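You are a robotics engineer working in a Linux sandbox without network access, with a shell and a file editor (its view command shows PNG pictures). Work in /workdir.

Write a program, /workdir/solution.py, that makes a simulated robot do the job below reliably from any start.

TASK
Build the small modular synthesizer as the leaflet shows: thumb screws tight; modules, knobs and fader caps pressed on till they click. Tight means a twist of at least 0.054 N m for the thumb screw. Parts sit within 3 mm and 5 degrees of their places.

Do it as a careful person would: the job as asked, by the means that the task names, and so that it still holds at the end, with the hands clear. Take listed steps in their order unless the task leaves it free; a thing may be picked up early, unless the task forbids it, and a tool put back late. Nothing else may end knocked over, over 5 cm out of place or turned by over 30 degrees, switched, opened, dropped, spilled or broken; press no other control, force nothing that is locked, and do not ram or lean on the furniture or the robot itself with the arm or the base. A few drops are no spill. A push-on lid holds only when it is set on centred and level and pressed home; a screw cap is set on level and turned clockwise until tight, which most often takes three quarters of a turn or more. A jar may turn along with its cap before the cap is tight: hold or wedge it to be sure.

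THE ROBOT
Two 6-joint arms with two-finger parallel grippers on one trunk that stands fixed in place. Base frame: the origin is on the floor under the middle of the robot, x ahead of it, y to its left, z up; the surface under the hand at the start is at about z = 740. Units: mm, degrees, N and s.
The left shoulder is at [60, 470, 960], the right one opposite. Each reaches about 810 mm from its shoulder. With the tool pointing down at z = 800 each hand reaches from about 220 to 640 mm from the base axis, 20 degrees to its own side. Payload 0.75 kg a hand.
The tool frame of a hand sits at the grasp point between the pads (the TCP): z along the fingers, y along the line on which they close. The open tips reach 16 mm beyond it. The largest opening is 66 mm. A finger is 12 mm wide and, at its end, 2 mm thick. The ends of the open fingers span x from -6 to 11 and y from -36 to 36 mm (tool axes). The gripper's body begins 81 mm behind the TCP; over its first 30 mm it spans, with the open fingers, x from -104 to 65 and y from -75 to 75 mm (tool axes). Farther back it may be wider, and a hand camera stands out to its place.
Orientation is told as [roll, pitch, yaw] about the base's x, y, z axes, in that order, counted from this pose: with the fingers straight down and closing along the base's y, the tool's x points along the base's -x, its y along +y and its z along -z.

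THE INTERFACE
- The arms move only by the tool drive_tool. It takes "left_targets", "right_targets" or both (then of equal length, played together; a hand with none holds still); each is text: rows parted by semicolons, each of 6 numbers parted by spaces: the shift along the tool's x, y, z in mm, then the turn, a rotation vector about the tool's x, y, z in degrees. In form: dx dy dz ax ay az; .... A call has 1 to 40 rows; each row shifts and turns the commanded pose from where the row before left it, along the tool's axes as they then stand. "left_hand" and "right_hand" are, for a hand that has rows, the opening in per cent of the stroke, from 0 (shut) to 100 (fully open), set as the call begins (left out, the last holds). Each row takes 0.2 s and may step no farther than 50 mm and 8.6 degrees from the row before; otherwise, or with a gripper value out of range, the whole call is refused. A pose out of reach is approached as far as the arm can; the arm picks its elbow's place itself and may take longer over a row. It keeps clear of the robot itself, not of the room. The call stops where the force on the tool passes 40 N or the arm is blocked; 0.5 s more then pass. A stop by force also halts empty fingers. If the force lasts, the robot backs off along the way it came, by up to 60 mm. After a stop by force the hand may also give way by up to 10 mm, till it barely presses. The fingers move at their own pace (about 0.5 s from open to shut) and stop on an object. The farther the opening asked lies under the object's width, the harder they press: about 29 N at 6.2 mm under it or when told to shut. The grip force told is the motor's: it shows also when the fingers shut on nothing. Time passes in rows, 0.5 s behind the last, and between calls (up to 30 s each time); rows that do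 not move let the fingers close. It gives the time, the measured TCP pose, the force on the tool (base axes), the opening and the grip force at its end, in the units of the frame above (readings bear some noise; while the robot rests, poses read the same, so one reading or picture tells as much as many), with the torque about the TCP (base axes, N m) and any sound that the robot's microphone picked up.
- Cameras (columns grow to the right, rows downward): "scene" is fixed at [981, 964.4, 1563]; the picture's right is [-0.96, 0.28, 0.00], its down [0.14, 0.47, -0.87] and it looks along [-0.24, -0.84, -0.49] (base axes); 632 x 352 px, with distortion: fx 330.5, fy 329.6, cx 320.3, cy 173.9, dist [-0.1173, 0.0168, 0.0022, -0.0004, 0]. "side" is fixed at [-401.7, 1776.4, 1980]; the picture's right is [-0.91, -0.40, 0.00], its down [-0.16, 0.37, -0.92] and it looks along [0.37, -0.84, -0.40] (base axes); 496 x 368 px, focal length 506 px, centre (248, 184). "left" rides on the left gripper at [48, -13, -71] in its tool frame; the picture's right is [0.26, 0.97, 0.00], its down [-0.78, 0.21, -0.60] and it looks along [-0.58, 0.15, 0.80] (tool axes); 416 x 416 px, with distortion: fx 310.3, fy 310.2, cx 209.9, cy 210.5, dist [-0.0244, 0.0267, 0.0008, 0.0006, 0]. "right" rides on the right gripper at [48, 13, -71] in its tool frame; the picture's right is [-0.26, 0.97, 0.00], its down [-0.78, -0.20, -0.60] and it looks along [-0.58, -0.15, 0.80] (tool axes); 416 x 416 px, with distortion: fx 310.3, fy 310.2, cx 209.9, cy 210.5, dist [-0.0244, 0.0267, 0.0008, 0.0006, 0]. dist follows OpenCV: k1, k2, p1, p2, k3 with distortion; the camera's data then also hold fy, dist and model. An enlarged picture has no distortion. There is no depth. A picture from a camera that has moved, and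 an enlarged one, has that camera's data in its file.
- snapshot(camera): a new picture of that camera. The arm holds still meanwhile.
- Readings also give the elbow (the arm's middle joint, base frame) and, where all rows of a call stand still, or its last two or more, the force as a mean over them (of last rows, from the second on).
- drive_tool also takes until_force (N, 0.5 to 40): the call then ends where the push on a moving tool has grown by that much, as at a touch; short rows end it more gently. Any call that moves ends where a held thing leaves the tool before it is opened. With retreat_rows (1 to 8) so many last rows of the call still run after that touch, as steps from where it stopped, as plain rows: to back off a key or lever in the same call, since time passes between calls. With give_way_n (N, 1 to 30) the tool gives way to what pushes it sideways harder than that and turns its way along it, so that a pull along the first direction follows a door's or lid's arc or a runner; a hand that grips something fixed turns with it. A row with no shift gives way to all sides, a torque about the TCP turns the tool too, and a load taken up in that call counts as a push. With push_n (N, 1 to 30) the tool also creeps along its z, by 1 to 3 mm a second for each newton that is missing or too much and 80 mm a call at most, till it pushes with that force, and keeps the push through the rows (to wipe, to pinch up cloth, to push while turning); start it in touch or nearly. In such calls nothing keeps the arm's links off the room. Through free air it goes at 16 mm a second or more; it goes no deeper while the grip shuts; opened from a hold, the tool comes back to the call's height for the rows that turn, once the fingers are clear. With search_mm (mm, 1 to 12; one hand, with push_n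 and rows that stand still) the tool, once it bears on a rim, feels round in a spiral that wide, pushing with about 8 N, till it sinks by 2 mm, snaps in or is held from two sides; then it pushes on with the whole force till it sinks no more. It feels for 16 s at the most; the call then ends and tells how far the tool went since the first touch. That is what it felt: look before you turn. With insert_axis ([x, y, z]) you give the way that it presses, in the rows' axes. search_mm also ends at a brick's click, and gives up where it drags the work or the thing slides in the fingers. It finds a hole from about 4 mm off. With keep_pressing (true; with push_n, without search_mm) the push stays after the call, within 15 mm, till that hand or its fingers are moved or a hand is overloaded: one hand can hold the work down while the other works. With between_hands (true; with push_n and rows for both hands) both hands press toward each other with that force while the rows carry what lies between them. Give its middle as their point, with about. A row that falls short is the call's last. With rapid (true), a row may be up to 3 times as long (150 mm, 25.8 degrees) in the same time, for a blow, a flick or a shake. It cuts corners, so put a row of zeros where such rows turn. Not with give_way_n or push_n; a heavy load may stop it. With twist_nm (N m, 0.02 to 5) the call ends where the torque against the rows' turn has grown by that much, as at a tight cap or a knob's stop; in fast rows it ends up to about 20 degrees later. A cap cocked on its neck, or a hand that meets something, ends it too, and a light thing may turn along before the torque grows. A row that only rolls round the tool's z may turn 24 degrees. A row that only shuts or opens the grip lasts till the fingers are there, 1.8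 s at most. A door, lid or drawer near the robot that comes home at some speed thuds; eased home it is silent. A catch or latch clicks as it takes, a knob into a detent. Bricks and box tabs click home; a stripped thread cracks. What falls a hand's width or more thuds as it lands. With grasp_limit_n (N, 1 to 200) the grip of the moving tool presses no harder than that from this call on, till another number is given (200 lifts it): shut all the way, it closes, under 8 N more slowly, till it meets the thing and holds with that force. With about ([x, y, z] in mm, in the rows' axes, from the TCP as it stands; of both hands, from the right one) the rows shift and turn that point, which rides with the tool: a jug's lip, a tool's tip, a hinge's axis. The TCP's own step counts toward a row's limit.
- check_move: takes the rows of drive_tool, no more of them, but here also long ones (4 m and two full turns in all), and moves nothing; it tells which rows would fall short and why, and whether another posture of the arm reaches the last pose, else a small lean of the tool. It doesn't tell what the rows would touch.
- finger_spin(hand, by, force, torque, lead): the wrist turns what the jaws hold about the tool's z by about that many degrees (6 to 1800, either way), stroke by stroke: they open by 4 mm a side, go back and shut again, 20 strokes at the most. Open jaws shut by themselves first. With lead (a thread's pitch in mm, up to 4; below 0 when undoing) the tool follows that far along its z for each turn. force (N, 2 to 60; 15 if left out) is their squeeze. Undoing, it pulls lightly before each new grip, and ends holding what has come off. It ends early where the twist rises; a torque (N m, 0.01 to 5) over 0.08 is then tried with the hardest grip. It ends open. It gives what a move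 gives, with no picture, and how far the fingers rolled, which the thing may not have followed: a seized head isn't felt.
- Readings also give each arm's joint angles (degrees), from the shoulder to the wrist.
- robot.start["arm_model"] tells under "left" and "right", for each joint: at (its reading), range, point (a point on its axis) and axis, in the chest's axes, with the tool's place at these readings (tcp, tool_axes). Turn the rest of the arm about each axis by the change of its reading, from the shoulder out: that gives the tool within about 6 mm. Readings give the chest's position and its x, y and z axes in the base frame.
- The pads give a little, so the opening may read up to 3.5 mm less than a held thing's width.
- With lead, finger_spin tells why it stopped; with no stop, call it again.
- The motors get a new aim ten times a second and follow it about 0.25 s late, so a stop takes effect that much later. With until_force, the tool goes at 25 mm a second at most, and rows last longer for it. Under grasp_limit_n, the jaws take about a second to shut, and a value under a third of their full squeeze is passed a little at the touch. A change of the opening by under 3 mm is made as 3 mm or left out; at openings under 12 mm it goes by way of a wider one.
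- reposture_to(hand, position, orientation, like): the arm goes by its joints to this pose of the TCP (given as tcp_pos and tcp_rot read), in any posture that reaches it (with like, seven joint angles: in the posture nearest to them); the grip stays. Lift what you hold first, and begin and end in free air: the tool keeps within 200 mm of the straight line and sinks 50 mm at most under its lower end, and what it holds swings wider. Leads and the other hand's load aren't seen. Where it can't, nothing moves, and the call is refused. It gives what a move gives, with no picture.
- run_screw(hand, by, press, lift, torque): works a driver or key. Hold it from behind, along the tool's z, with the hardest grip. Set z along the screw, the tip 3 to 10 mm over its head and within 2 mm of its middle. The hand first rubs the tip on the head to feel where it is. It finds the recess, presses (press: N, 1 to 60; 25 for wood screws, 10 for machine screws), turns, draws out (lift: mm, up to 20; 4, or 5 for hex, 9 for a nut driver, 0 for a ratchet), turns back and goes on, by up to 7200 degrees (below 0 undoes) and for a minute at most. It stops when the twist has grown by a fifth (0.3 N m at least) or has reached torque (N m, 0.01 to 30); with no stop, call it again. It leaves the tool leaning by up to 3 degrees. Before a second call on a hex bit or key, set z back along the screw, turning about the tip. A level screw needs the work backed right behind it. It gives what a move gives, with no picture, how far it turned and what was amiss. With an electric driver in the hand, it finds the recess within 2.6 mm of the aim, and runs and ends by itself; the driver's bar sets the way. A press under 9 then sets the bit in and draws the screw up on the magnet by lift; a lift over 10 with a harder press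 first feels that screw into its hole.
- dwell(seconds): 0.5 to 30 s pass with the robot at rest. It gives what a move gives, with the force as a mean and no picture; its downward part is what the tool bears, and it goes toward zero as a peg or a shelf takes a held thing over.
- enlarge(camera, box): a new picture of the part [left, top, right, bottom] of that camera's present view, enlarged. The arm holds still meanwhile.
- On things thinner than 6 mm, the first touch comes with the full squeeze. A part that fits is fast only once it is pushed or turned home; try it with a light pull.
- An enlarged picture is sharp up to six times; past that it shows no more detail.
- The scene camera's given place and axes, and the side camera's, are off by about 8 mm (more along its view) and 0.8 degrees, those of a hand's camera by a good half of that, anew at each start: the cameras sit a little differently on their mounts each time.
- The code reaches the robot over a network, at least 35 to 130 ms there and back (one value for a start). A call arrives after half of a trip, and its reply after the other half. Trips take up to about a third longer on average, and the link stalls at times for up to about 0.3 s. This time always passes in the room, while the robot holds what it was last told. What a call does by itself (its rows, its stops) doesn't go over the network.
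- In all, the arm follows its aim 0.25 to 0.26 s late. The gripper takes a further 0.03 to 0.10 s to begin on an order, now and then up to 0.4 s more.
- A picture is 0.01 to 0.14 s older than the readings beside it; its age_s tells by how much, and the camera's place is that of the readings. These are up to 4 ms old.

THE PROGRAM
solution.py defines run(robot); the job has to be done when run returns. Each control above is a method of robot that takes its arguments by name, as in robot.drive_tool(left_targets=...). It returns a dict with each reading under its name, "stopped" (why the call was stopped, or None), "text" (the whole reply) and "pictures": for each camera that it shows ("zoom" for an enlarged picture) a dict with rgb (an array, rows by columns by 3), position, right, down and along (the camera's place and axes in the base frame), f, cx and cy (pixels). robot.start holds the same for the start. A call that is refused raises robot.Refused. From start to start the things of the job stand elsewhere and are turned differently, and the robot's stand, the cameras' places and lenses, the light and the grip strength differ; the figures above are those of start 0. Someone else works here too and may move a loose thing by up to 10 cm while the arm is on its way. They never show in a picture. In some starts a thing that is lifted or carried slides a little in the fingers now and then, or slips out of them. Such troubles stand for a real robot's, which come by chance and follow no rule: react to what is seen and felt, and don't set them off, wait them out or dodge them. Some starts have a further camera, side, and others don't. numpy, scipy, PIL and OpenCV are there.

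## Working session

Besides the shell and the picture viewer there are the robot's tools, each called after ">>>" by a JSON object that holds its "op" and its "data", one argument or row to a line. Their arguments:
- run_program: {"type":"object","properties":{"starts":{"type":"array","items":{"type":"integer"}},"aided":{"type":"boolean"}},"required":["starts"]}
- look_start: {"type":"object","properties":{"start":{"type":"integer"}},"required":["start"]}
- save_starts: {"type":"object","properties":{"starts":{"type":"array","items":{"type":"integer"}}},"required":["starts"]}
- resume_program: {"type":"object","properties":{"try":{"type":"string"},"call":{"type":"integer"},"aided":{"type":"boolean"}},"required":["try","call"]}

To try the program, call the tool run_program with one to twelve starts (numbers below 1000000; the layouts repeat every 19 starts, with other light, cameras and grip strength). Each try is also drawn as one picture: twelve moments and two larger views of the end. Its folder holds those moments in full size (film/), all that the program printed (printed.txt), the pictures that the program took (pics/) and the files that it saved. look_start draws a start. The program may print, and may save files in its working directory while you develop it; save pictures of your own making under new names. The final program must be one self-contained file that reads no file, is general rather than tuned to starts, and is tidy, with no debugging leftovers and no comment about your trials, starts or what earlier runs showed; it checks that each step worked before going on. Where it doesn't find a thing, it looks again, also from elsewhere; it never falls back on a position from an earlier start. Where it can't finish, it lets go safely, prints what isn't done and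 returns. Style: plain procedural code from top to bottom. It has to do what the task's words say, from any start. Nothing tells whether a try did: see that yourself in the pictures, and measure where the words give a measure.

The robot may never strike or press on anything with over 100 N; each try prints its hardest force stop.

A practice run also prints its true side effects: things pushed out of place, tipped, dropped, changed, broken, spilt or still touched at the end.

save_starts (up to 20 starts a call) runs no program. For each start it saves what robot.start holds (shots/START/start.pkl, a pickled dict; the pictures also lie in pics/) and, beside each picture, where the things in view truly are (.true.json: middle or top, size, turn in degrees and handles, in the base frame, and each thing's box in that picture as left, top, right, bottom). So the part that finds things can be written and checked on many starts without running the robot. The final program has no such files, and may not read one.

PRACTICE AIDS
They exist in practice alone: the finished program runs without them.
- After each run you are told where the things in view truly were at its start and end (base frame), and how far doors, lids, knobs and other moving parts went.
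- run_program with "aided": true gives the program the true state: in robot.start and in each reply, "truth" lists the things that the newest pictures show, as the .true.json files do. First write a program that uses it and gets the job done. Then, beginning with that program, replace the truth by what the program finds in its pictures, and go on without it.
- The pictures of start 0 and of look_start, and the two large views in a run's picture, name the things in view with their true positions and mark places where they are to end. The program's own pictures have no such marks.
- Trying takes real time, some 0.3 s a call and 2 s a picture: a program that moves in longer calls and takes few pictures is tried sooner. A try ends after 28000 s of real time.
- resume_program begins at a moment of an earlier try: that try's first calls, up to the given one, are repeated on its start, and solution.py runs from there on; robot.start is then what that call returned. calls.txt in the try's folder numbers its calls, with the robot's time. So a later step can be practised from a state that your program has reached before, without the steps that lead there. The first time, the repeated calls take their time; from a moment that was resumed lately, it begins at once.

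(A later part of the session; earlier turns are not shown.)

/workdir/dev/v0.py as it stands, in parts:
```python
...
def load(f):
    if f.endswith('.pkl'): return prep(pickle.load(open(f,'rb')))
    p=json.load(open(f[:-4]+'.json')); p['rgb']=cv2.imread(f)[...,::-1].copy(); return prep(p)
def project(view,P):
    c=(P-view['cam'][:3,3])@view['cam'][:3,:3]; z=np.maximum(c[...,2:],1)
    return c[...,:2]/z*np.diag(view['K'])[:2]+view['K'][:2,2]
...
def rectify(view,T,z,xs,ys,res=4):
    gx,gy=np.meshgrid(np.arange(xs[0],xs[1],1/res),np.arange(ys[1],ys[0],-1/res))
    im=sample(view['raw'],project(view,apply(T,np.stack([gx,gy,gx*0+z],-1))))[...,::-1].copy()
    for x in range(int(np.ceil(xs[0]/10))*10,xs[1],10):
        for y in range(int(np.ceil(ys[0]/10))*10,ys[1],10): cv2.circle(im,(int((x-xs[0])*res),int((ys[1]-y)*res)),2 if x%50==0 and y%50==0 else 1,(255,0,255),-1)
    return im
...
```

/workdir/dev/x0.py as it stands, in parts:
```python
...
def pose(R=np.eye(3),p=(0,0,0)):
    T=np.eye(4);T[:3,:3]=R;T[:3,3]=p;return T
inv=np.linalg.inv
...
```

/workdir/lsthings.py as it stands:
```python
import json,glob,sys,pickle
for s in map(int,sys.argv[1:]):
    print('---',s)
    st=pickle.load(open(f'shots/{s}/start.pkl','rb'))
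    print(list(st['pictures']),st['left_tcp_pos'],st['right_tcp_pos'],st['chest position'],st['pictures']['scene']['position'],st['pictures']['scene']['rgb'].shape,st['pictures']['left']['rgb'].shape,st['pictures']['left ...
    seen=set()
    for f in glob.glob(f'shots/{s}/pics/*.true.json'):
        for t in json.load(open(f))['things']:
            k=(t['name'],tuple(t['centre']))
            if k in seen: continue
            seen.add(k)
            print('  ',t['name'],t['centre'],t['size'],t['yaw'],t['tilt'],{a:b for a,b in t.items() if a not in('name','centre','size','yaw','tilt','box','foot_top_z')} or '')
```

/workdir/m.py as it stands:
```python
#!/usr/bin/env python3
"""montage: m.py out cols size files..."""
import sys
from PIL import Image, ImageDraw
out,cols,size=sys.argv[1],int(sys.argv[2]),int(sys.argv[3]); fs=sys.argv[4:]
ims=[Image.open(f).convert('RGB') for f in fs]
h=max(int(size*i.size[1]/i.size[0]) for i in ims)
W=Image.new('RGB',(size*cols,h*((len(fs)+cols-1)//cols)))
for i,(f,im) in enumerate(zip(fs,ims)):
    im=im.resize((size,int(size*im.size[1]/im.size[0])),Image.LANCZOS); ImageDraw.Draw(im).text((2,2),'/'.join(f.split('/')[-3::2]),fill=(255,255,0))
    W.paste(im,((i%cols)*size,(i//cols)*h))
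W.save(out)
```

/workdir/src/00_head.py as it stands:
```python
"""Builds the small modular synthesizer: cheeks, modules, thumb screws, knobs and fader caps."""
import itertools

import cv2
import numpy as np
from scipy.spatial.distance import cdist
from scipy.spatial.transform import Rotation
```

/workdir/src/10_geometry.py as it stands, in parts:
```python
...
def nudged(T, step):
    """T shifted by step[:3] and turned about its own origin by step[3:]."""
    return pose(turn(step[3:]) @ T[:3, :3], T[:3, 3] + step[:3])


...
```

```bash
cd /workdir && python3 lsthings.py 0 7 && cat solution.py | tail -30
```

```text
--- 0
['scene', 'right', 'left', 'side'] [336.3, 106.2, 1029.0] [367.7, -282.5, 1046.3] [0.1, -0.1, 959.9] [ 981.   964.4 1563. ] (352, 632, 3) (416, 416, 3) 310.3
   small synthesizer case [456.0, 41.0, 762.0] [298.0, 140.0, 44.0] -92.0 0 
   walnut cheek [438.0, -255.0, 772.0] [16.0, 140.0, 46.0] 0.0 0 
   walnut cheek [498.0, -255.0, 772.0] [16.0, 140.0, 46.0] 0.0 0 
   oscillator module [329.0, 330.0, 773.0] [60.0, 128.0, 42.0] 0.0 0 
   filter module [462.0, 330.0, 773.0] [46.0, 128.0, 42.0] 0.0 0 
   envelope module [526.0, 330.0, 773.0] [50.0, 128.0, 42.0] 0.0 0 
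   mixer module [260.0, 330.0, 773.0] [46.0, 128.0, 42.0] 0.0 0 
   output module [398.0, 330.0, 773.0] [50.0, 128.0, 42.0] 0.0 0 
   thumb screw [408.0, -211.0, 755.0] [14.0, 14.0, 24.0] 62.0 90 
   thumb screw [352.0, -325.0, 755.0] [14.0, 14.0, 24.0] 138.0 90 
   thumb screw [375.0, -255.0, 763.0] [14.0, 14.0, 24.0] -90.0 0 
   thumb screw [375.0, -291.0, 763.0] [14.0, 14.0, 24.0] -90.0 0 
   thumb screw [406.0, -294.0, 755.0] [14.0, 14.0, 24.0] 37.0 90 
   blue topped knob [339.0, -368.0, 748.0] [18.0, 18.0, 16.0] 80.0 0 
   yellow topped knob [320.0, -330.0, 757.0] [18.0, 18.0, 16.0] -90.0 0 
   knob board [380.0, -255.0, 750.0] [200.0, 290.0, 21.0] -90.0 0 
--- 7
['scene', 'right', 'left', 'side'] [277.7, 78.7, 1051.1] [298.4, -188.5, 1081.3] [-0.0, 0.2, 960.0] [2.0000e+00 3.7990e+02 2.0686e+03] (352, 632, 3) (416, 416, 3) 310.3
   small synthesizer case [433.0, 38.0, 762.0] [298.0, 140.0, 44.0] -81.0 0 
   walnut cheek [438.0, -255.0, 772.0] [16.0, 140.0, 46.0] 0.0 0 
   walnut cheek [598.0, -295.0, 751.0] [16.0, 140.0, 46.0] 0.0 88 
   oscillator module [337.0, 329.0, 773.0] [60.0, 128.0, 42.0] 5.0 0 
   filter module [470.0, 340.0, 773.0] [46.0, 128.0, 42.0] 5.0 0 
   envelope module [592.0, 367.0, 763.0] [50.0, 128.0, 42.0] 155.0 29 
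   mixer module [269.0, 324.0, 773.0] [46.0, 128.0, 42.0] 5.0 0 
   output module [406.0, 335.0, 773.0] [50.0, 128.0, 42.0] 5.0 0 
   thumb screw [405.0, -305.0, 755.0] [14.0, 14.0, 24.0] -3.0 90 
   thumb screw [375.0, -219.0, 763.0] [14.0, 14.0, 24.0] -90.0 0 
   thumb screw [375.0, -255.0, 763.0] [14.0, 14.0, 24.0] -90.0 0 
   thumb screw [375.0, -291.0, 763.0] [14.0, 14.0, 24.0] -90.0 0 
   thumb screw [348.0, -172.0, 755.0] [14.0, 14.0, 24.0] 146.0 90 
   red topped knob [320.0, -280.0, 757.0] [18.0, 18.0, 16.0] -90.0 0 
   blue topped knob [244.0, -374.0, 748.0] [18.0, 18.0, 16.0] 176.0 90 
   blue topped knob [320.0, -180.0, 757.0] [18.0, 18.0, 16.0] -90.0 0 
def qbest(h):
    q=joints(h); M=meas(h); T=fk(h,q); J=np.array([np.r_[(fk(h,q+e*.01)-T)[:3,3],rv(fk(h,q+e*.01)[:3,:3]@T[:3,:3].T)]*100 for e in np.eye(6)]).T
    r=np.r_[(M-T)[:3,3],rv(M[:3,:3]@T[:3,:3].T)]; W=1/np.array([.08]*3+[.04]*3)**2
    return q+np.linalg.solve((J.T*W)@J+np.eye(6)/.035**2,J.T@(W*r))
def both(Q):
    a={}
    for h,qs in Q.items():
        rows=[];P=S['cmd'][h]
        for q in qs:
            T=fk(h,q); D=inv(P)@T; rows.append(np.r_[D[:3,3],rv(D[:3,:3])]); P=T
        a[h+'_targets']='; '.join(' '.join('%.4f'%v for v in r) for r in rows); S['cmd'][h]=P
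    S['last']=S['robot'].drive_tool(**a)
def run(robot):
    init(robot); rng=np.random.default_rng(1); np.set_printoptions(precision=2,suppress=True,linewidth=200)
    jgo('left',pose(rpy(0,0,-30),[430,170,900])); jgo('right',pose(rpy(0,-30,30),[560,-220,900]))
    Q={h:ik(h,S['cmd'][h]) for h in SHOULDER}
    def do(tag,offs):
        both({h:[Q[h]+o for o in offs] for h in SHOULDER})
        log(tag,*[' '.join('%4d'%v for v in 100*(qbest(h)-Q[h]))+' | '+' '.join('%4.1f'%v for v in (meas(h)-fk(h,Q[h]))[:3,3])+' ||' for h in SHOULDER])
    B=np.array([1,2.5,1.8,1,1,1]); o=B*0
    do('h',[o]);do('h',[o])
    for i in range(4): do('A',[-B,-B,o,o])
    do('h',[o]);do('h',[o]);do('H',[o]*25)
    for i in range(4): do('B',[B,B,o,o])
    do('h',[o]);do('h',[o]);do('H',[o]*25)
    for i in range(3): do('A',[-B,-B,o,o])
    for i in range(12):
        w=np.r_[0,0,0,rng.choice([-.4,-.2,0,.2,.4])*np.ones(3)]; do('%4d'%(w[3]*100),[w]*(1 if i<6 else 3))
    for i in range(3): do('R',[B*rng.normal(size=6)*.3 for k in range(30)]+[-B,-B,o,o]);
    for i in range(2): do('A',[-B,-B,o,o])
```

View /workdir/start0/pics/000_scene.png

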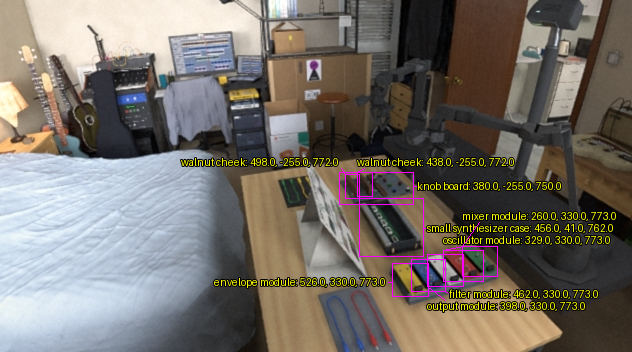

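```bash
cd /workdir && python3 m.py v/a.png 4 416 runs/006_start0/p0{44,46,48,50,52,54,58,62,66,70,74,76}.png && ls runs/007_start0 | head -80 | tr '\n' ' '; ls runs/007_start3 | wc -l
```

```text
calls.txt film film.png log.txt p000.pkl p000.png p001.pkl p001.png p002.pkl p002.png p003.pkl p003.png p004.pkl p004.png p005.pkl p005.png p006.pkl p006.png p007.pkl p007.png p008.pkl p008.png p009.pkl p009.png p010.pkl p010.png p011.pkl p011.png p012.pkl p012.png p013.pkl p013.png p014.pkl p014.png p015.pkl p015.png p016.pkl p016.png p017.pkl p017.png p018.pkl p018.png p019.pkl p019.png p020.pkl p020.png p021.pkl p021.png p022.pkl p022.png p023.pkl p023.png p024.pkl p024.png p025.pkl p025.png p026.pkl p026.png p027.pkl p027.png p028.pkl p028.png p029.pkl p029.png p030.pkl p030.png p031.pkl p031.png p032.pkl p032.png p033.pkl p033.png p034.pkl p034.png p035.pkl p035.png p036.pkl p036.png p037.pkl p037.png 111
```

View /workdir/v/a.png

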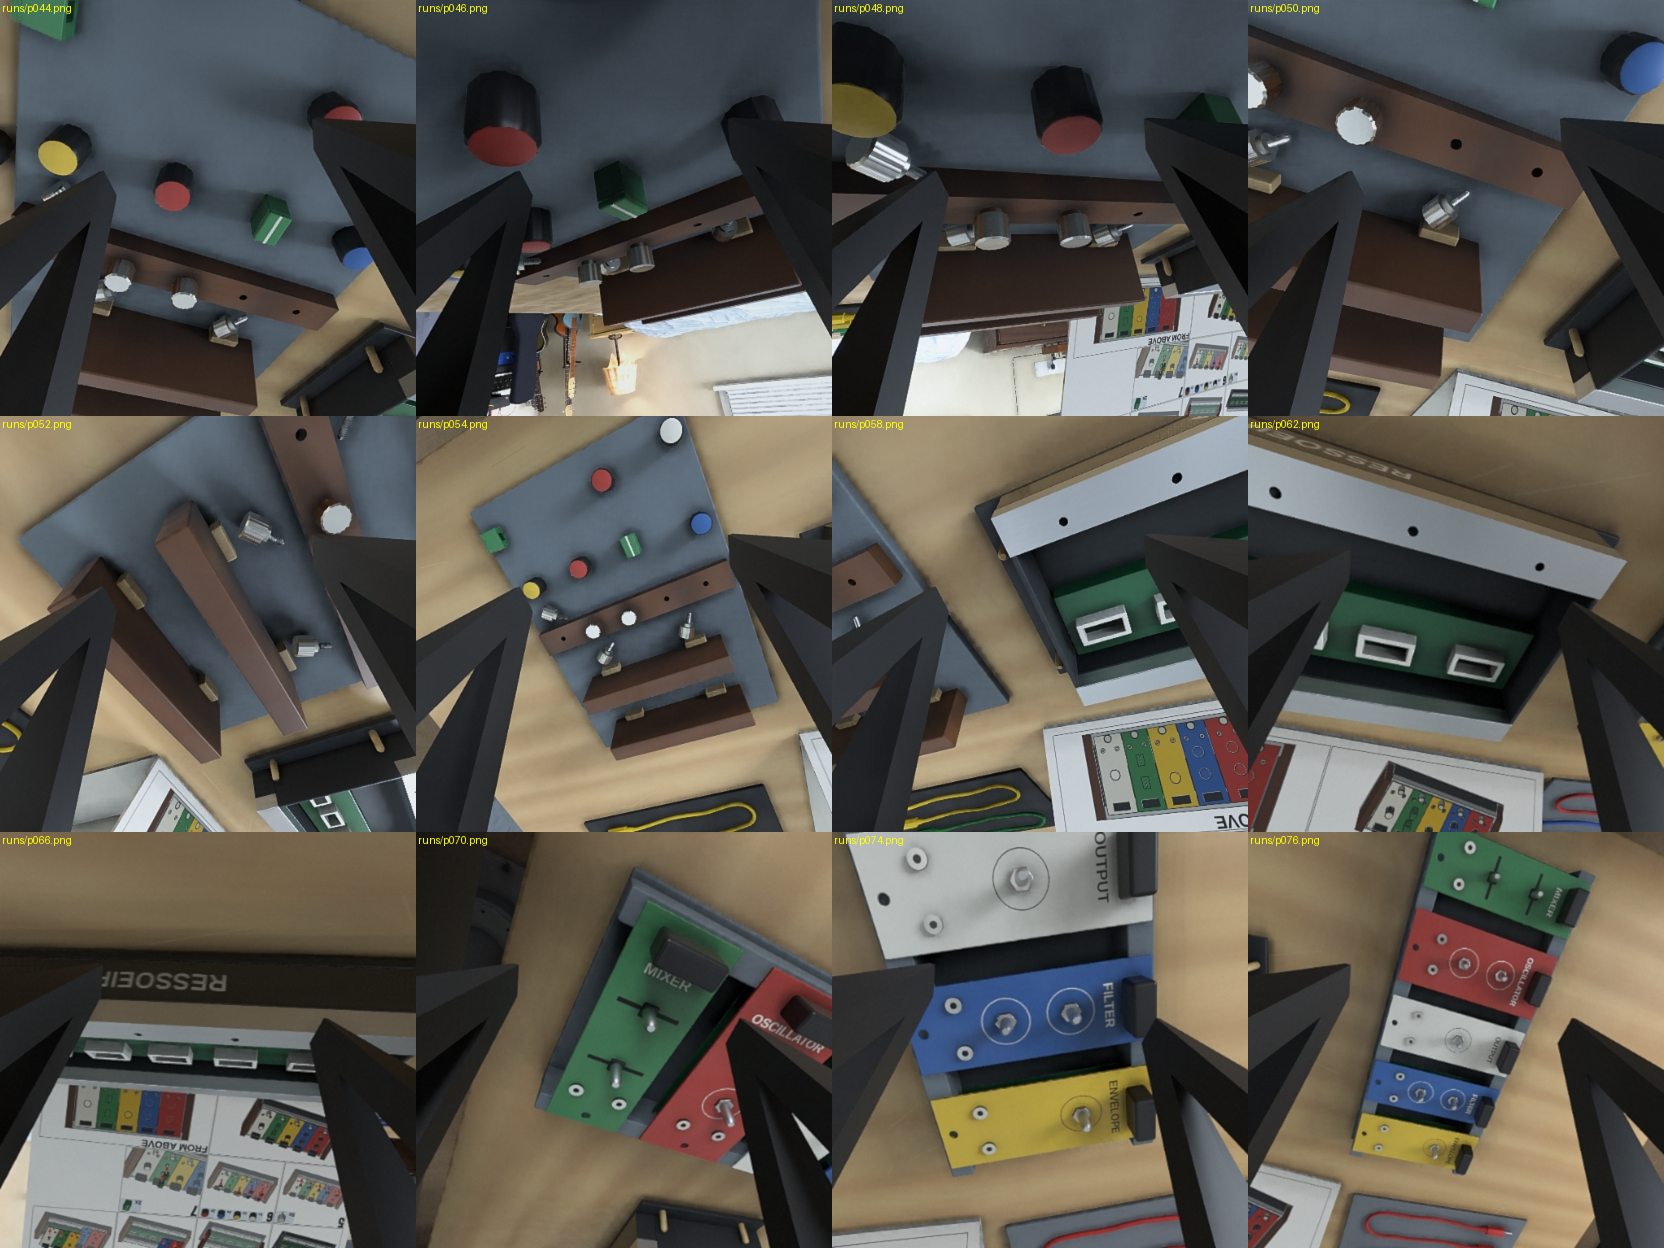

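```bash
cd /workdir && python3 - <<'E'
import pickle,glob
for d in ('007_start0','007_start3','007_start12'):
    fs=sorted(glob.glob(f'runs/{d}/p*.pkl'))
    print(d,' '.join(f"{i}{pickle.load(open(f,'rb'))['hand'][0]}{pickle.load(open(f,'rb'))['tag'][0]}" for i,f in enumerate(fs)))
E
python3 m.py v/a.png 8 240 $(ls runs/007_start0/p0*.png | awk 'NR%2==0' | head -56)
```

```text
Traceback (most recent call last):
  File "<stdin>", line 4, in <module>
  File "<stdin>", line 4, in <genexpr>
KeyError: 'hand'
```

View /workdir/v/a.png

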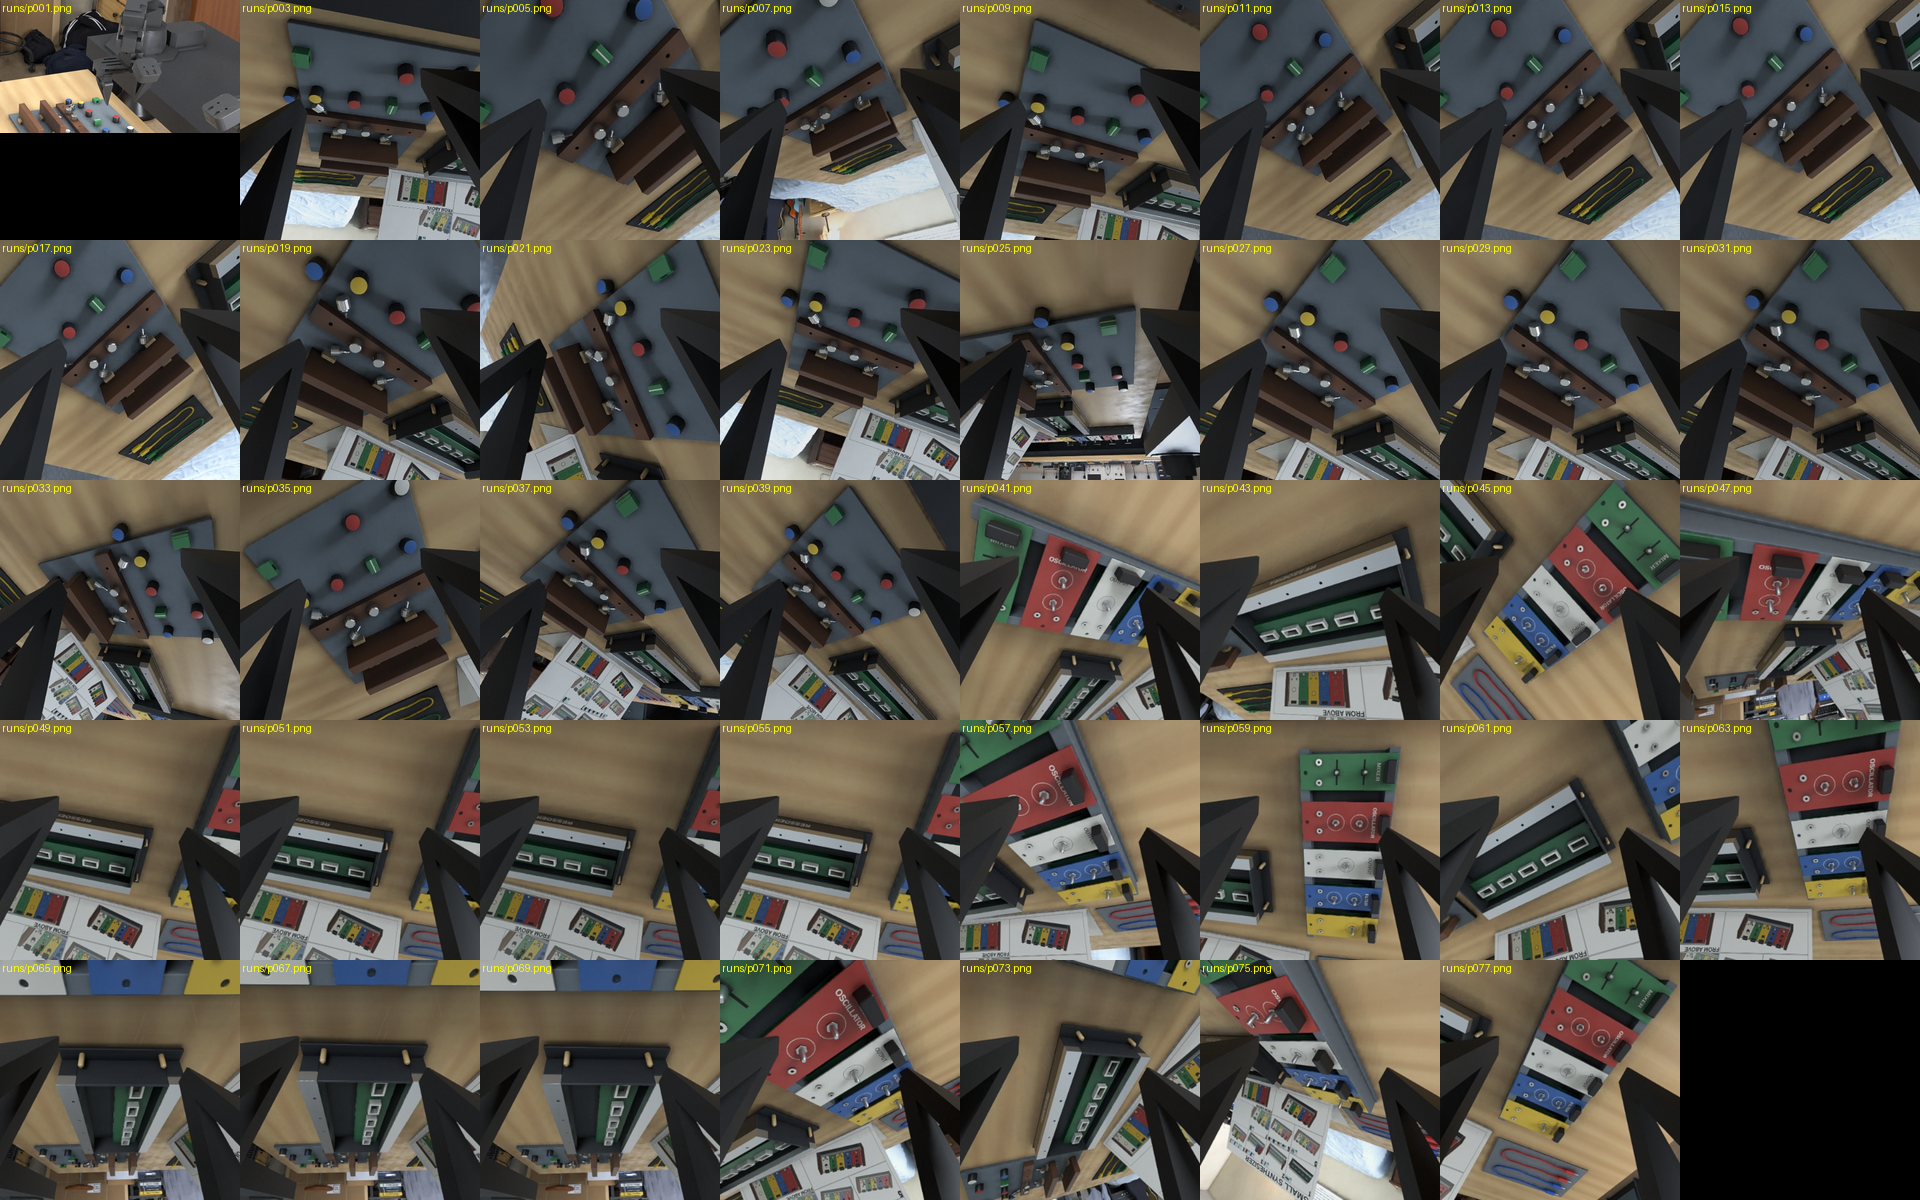

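```bash
cd /workdir && python3 - <<'E'
exec(open('dev/v0.py').read())
ims=[]
for n in (43,38,39,40,41,42):
    v=load(f'runs/006_start0/p{n:03d}.pkl'); print(n,v['width'],v['hand'])
    im=(255*(v['raw']/255.)**0.5).astype(np.uint8)[...,::-1]
    im=cv2.resize(im,None,fx=1.5,fy=1.5,interpolation=cv2.INTER_CUBIC)
    for g in range(0,416,50):
        for h in range(0,416,50): cv2.circle(im,(int(g*1.5),int(h*1.5)),2 if g%100==0 and h%100==0 else 1,(255,0,255),-1)
    ims.append(im)
cv2.imwrite('v/a.png',np.vstack([np.hstack(ims[:3]),np.hstack(ims[3:])]))
E
```

```text
43 66.0 right
38 50.0 right
39 32.8 right
40 16.8 right
41 6.0 right
42 0.0 right
```

View /workdir/v/a.png

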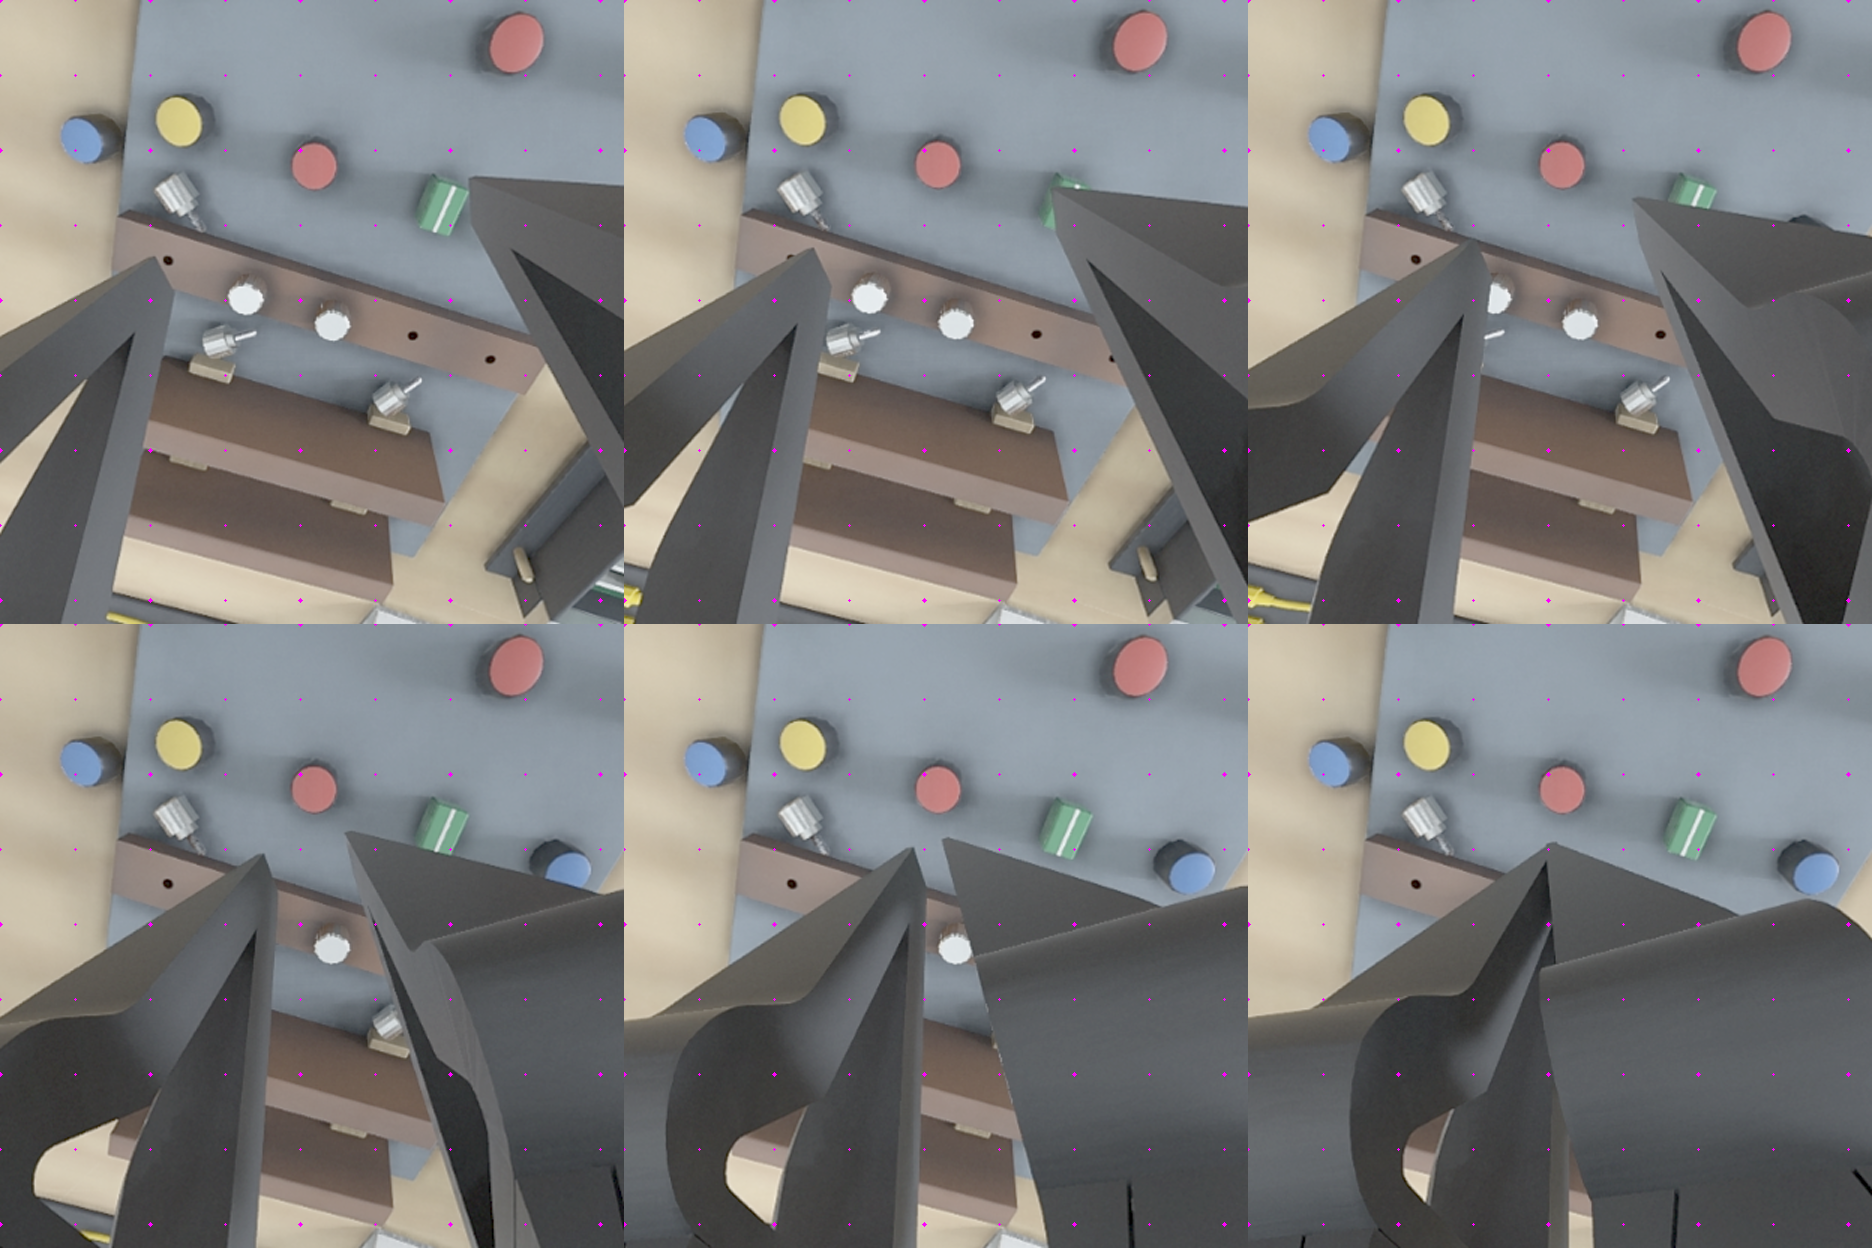

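```bash
cd /workdir && python3 - <<'E'
exec(open('dev/v0.py').read())
from scipy.optimize import least_squares
np.set_printoptions(precision=2,suppress=True,linewidth=200)
v=load('runs/006_start0/p043.pkl'); C=inv(v['tool'])@v['cam']
W=[66,50,32.8,16.8,6,0]; O=[(0,0),(624,0),(1248,0),(0,624),(624,624),(1248,624)]
obs={'tip+':[(0,-1,154,257),(0,1,470,178),(1,-1,814,248),(1,1,1053,188),(2,-1,1476,239),(2,1,1633,198),(3,-1,265,853),(3,1,346,832),(4,-1,914,848),(4,1,943,839)],
'tip-':[(0,-1,173,293),(0,1,472,224),(1,-1,831,285),(1,1,1057,233),(2,1,1639,241),(3,-1,276,891)],
'kink':[(2,-1,1307,402),(3,-1,123,1011),(4,-1,797,1002),(5,-1,1462,994),(1,1,1222,286),(2,1,1750,308),(3,1,413,951)],
'win':[(0,-1,135,332),(0,1,512,249),(1,-1,798,323),(1,1,1087,259),(2,-1,1464,314),(2,1,1661,270),(3,-1,256,929),(4,-1,910,922)]}
def res(x):
    vv={**v,'cam':nudged(C,x[:6])}; r=list(x[:6]/[3,3,3,.4,.4,.4]*0.5)
    for i,(k,os) in enumerate(obs.items()):
        for n,s,a,b in os:
            r+=list(project(vv,np.array([x[7+2*i],s*(W[n]/2+x[6]),x[8+2*i]]))-((np.array([a,b])-O[n]+.5)/1.5-.5))
    return r
s=least_squares(res,np.r_[np.zeros(7),6,16,-6,16,20,-40,0,0]); print(s.x,np.std(s.fun))
cam=nudged(C,s.x[:6]); ims=[]
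for n,sg in((43,-1),(39,-1),(41,-1),(43,1)):
    v=load(f'runs/006_start0/p{n:03d}.pkl'); v['cam']=cam; v['raw']=(255*(v['raw']/255.)**0.5).astype(np.uint8)
    ims.append(rectify(v,pose(np.c_[X,Z,-Y],(0,sg*v['width']/2,0)),0,(-40,50),(-90,30),5))
cv2.imwrite('v/a.png',np.hstack(ims))
E
```

```text
[  0.    -2.19  -0.    -1.75  -0.    -0.73   3.86   2.78  31.76  -7.69  30.5   22.83 -39.56  -0.83   5.59] 3.286226137130243
```

View /workdir/v/a.png

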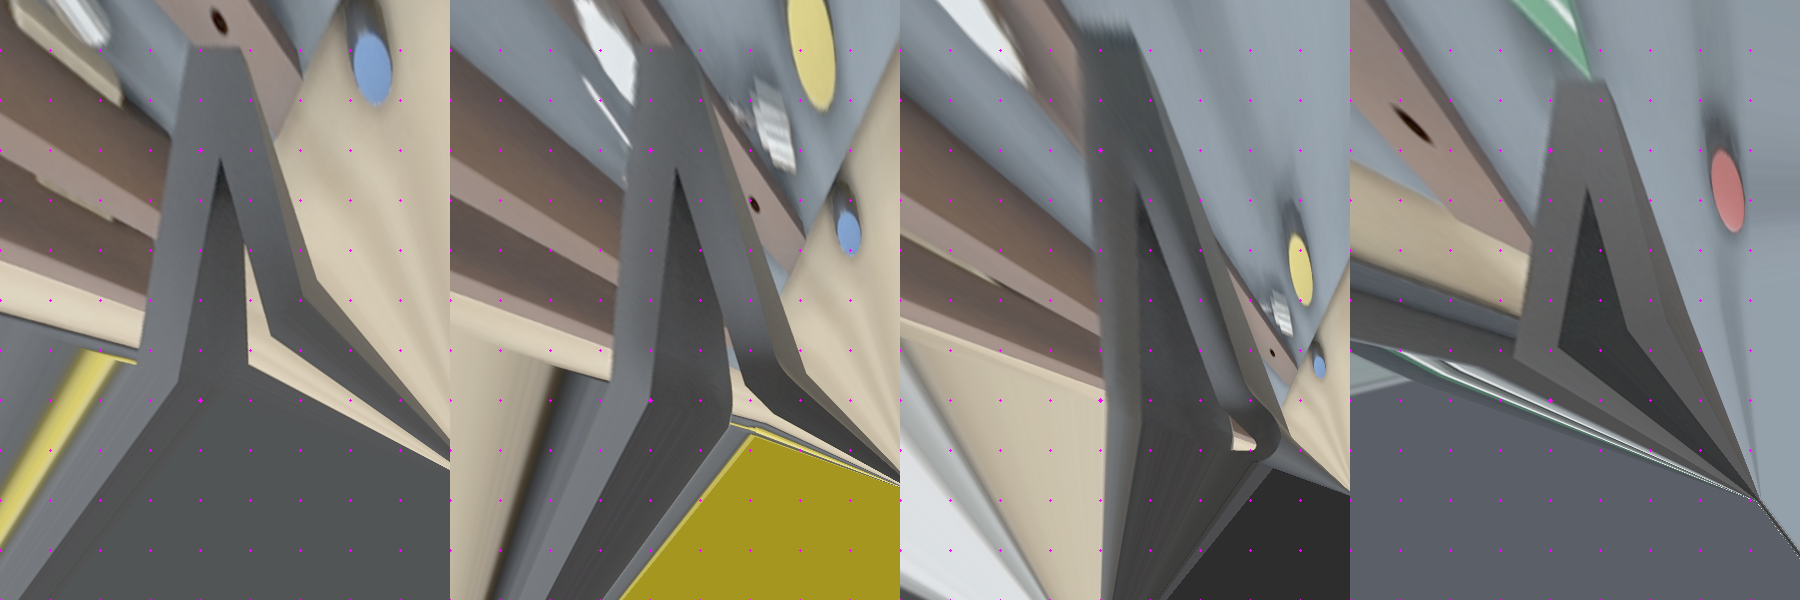

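```bash
cd /workdir && cat > dev/f1.py <<'E'
exec(open('dev/v0.py').read())
from scipy.optimize import least_squares
np.set_printoptions(precision=2,suppress=True,linewidth=200)
v=load('runs/006_start0/p043.pkl'); C=inv(v['tool'])@v['cam']
W=[66,50,32.8,16.8,6,0]; O=[(0,0),(624,0),(1248,0),(0,624),(624,624),(1248,624)]
obs={'tip+':[(0,-1,154,257),(0,1,470,178),(1,-1,814,248),(1,1,1053,188),(2,-1,1476,239),(2,1,1633,198),(3,-1,265,853),(3,1,346,832),(4,-1,914,848),(4,1,943,839)],
'tip-':[(0,-1,173,293),(0,1,472,224),(1,-1,831,285),(1,1,1057,233),(2,1,1639,241),(3,-1,276,891)],
'kink':[(2,-1,1307,402),(3,-1,123,1011),(4,-1,797,1002),(5,-1,1462,994),(1,1,1222,286),(2,1,1750,308),(3,1,413,951)],
'win':[(0,-1,135,332),(0,1,512,249),(1,-1,798,323),(1,1,1087,259),(2,-1,1464,314),(2,1,1661,270),(3,-1,256,929),(4,-1,910,922)]}
def res(x):
    vv={**v,'cam':nudged(C,x[:6])}; r=list(x[:6]/[3,3,3,.4,.4,.4]*0.5)
    for i,(k,os) in enumerate(obs.items()):
        p=x[6+3*i:9+3*i]
        for n,s,a,b in os:
            r+=list(project(vv,np.array([p[0],s*(W[n]/2+p[1]),p[2]]))-((np.array([a,b])-O[n]+.5)/1.5-.5))
    return r
s=least_squares(res,np.r_[np.zeros(6),6,0,16,-6,0,16,20,0,-40,0,0,0]); print(s.x.reshape(-1,3),np.std(s.fun)); print(s.fun[6:].reshape(-1,2).T)
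E
python3 dev/f1.py
```

```text
[[ -0.     0.01  -0.  ]
 [ -0.15  -0.     0.21]
 [  8.83   0.33  18.25]
 [ -0.14  -0.01  16.89]
 [ 20.2    5.94 -36.43]
 [  2.96   1.95  -0.3 ]] 1.1274950507270232
[[ 0.86 -0.49 -0.3  -0.75 -0.45 -0.26 -1.06 -0.36 -1.15  0.4   0.22  0.26 -0.36 -0.16  0.18  1.2  -0.22  3.55  2.95 -5.69  3.27 -0.98 -1.34  0.2  -0.62 -0.23 -0.04  0.07 -0.12  0.52 -0.74]
 [-0.19 -0.21  0.06  0.07 -0.28  0.66  0.34  0.57 -0.5   0.24  0.15 -1.1   0.25 -0.84  0.38  0.98 -1.01 -0.63 -1.4   0.06  1.22  0.68  0.37  0.36 -0.91  0.58 -0.32  0.19 -0.11  0.07  0.5 ]]
```

```bash
cd /workdir && python3 m.py v/a.png 4 480 runs/006_start0/p0{45,47,49,51,53,59,61,63,65,71,73,75}.png
```

```text
(no output)
```

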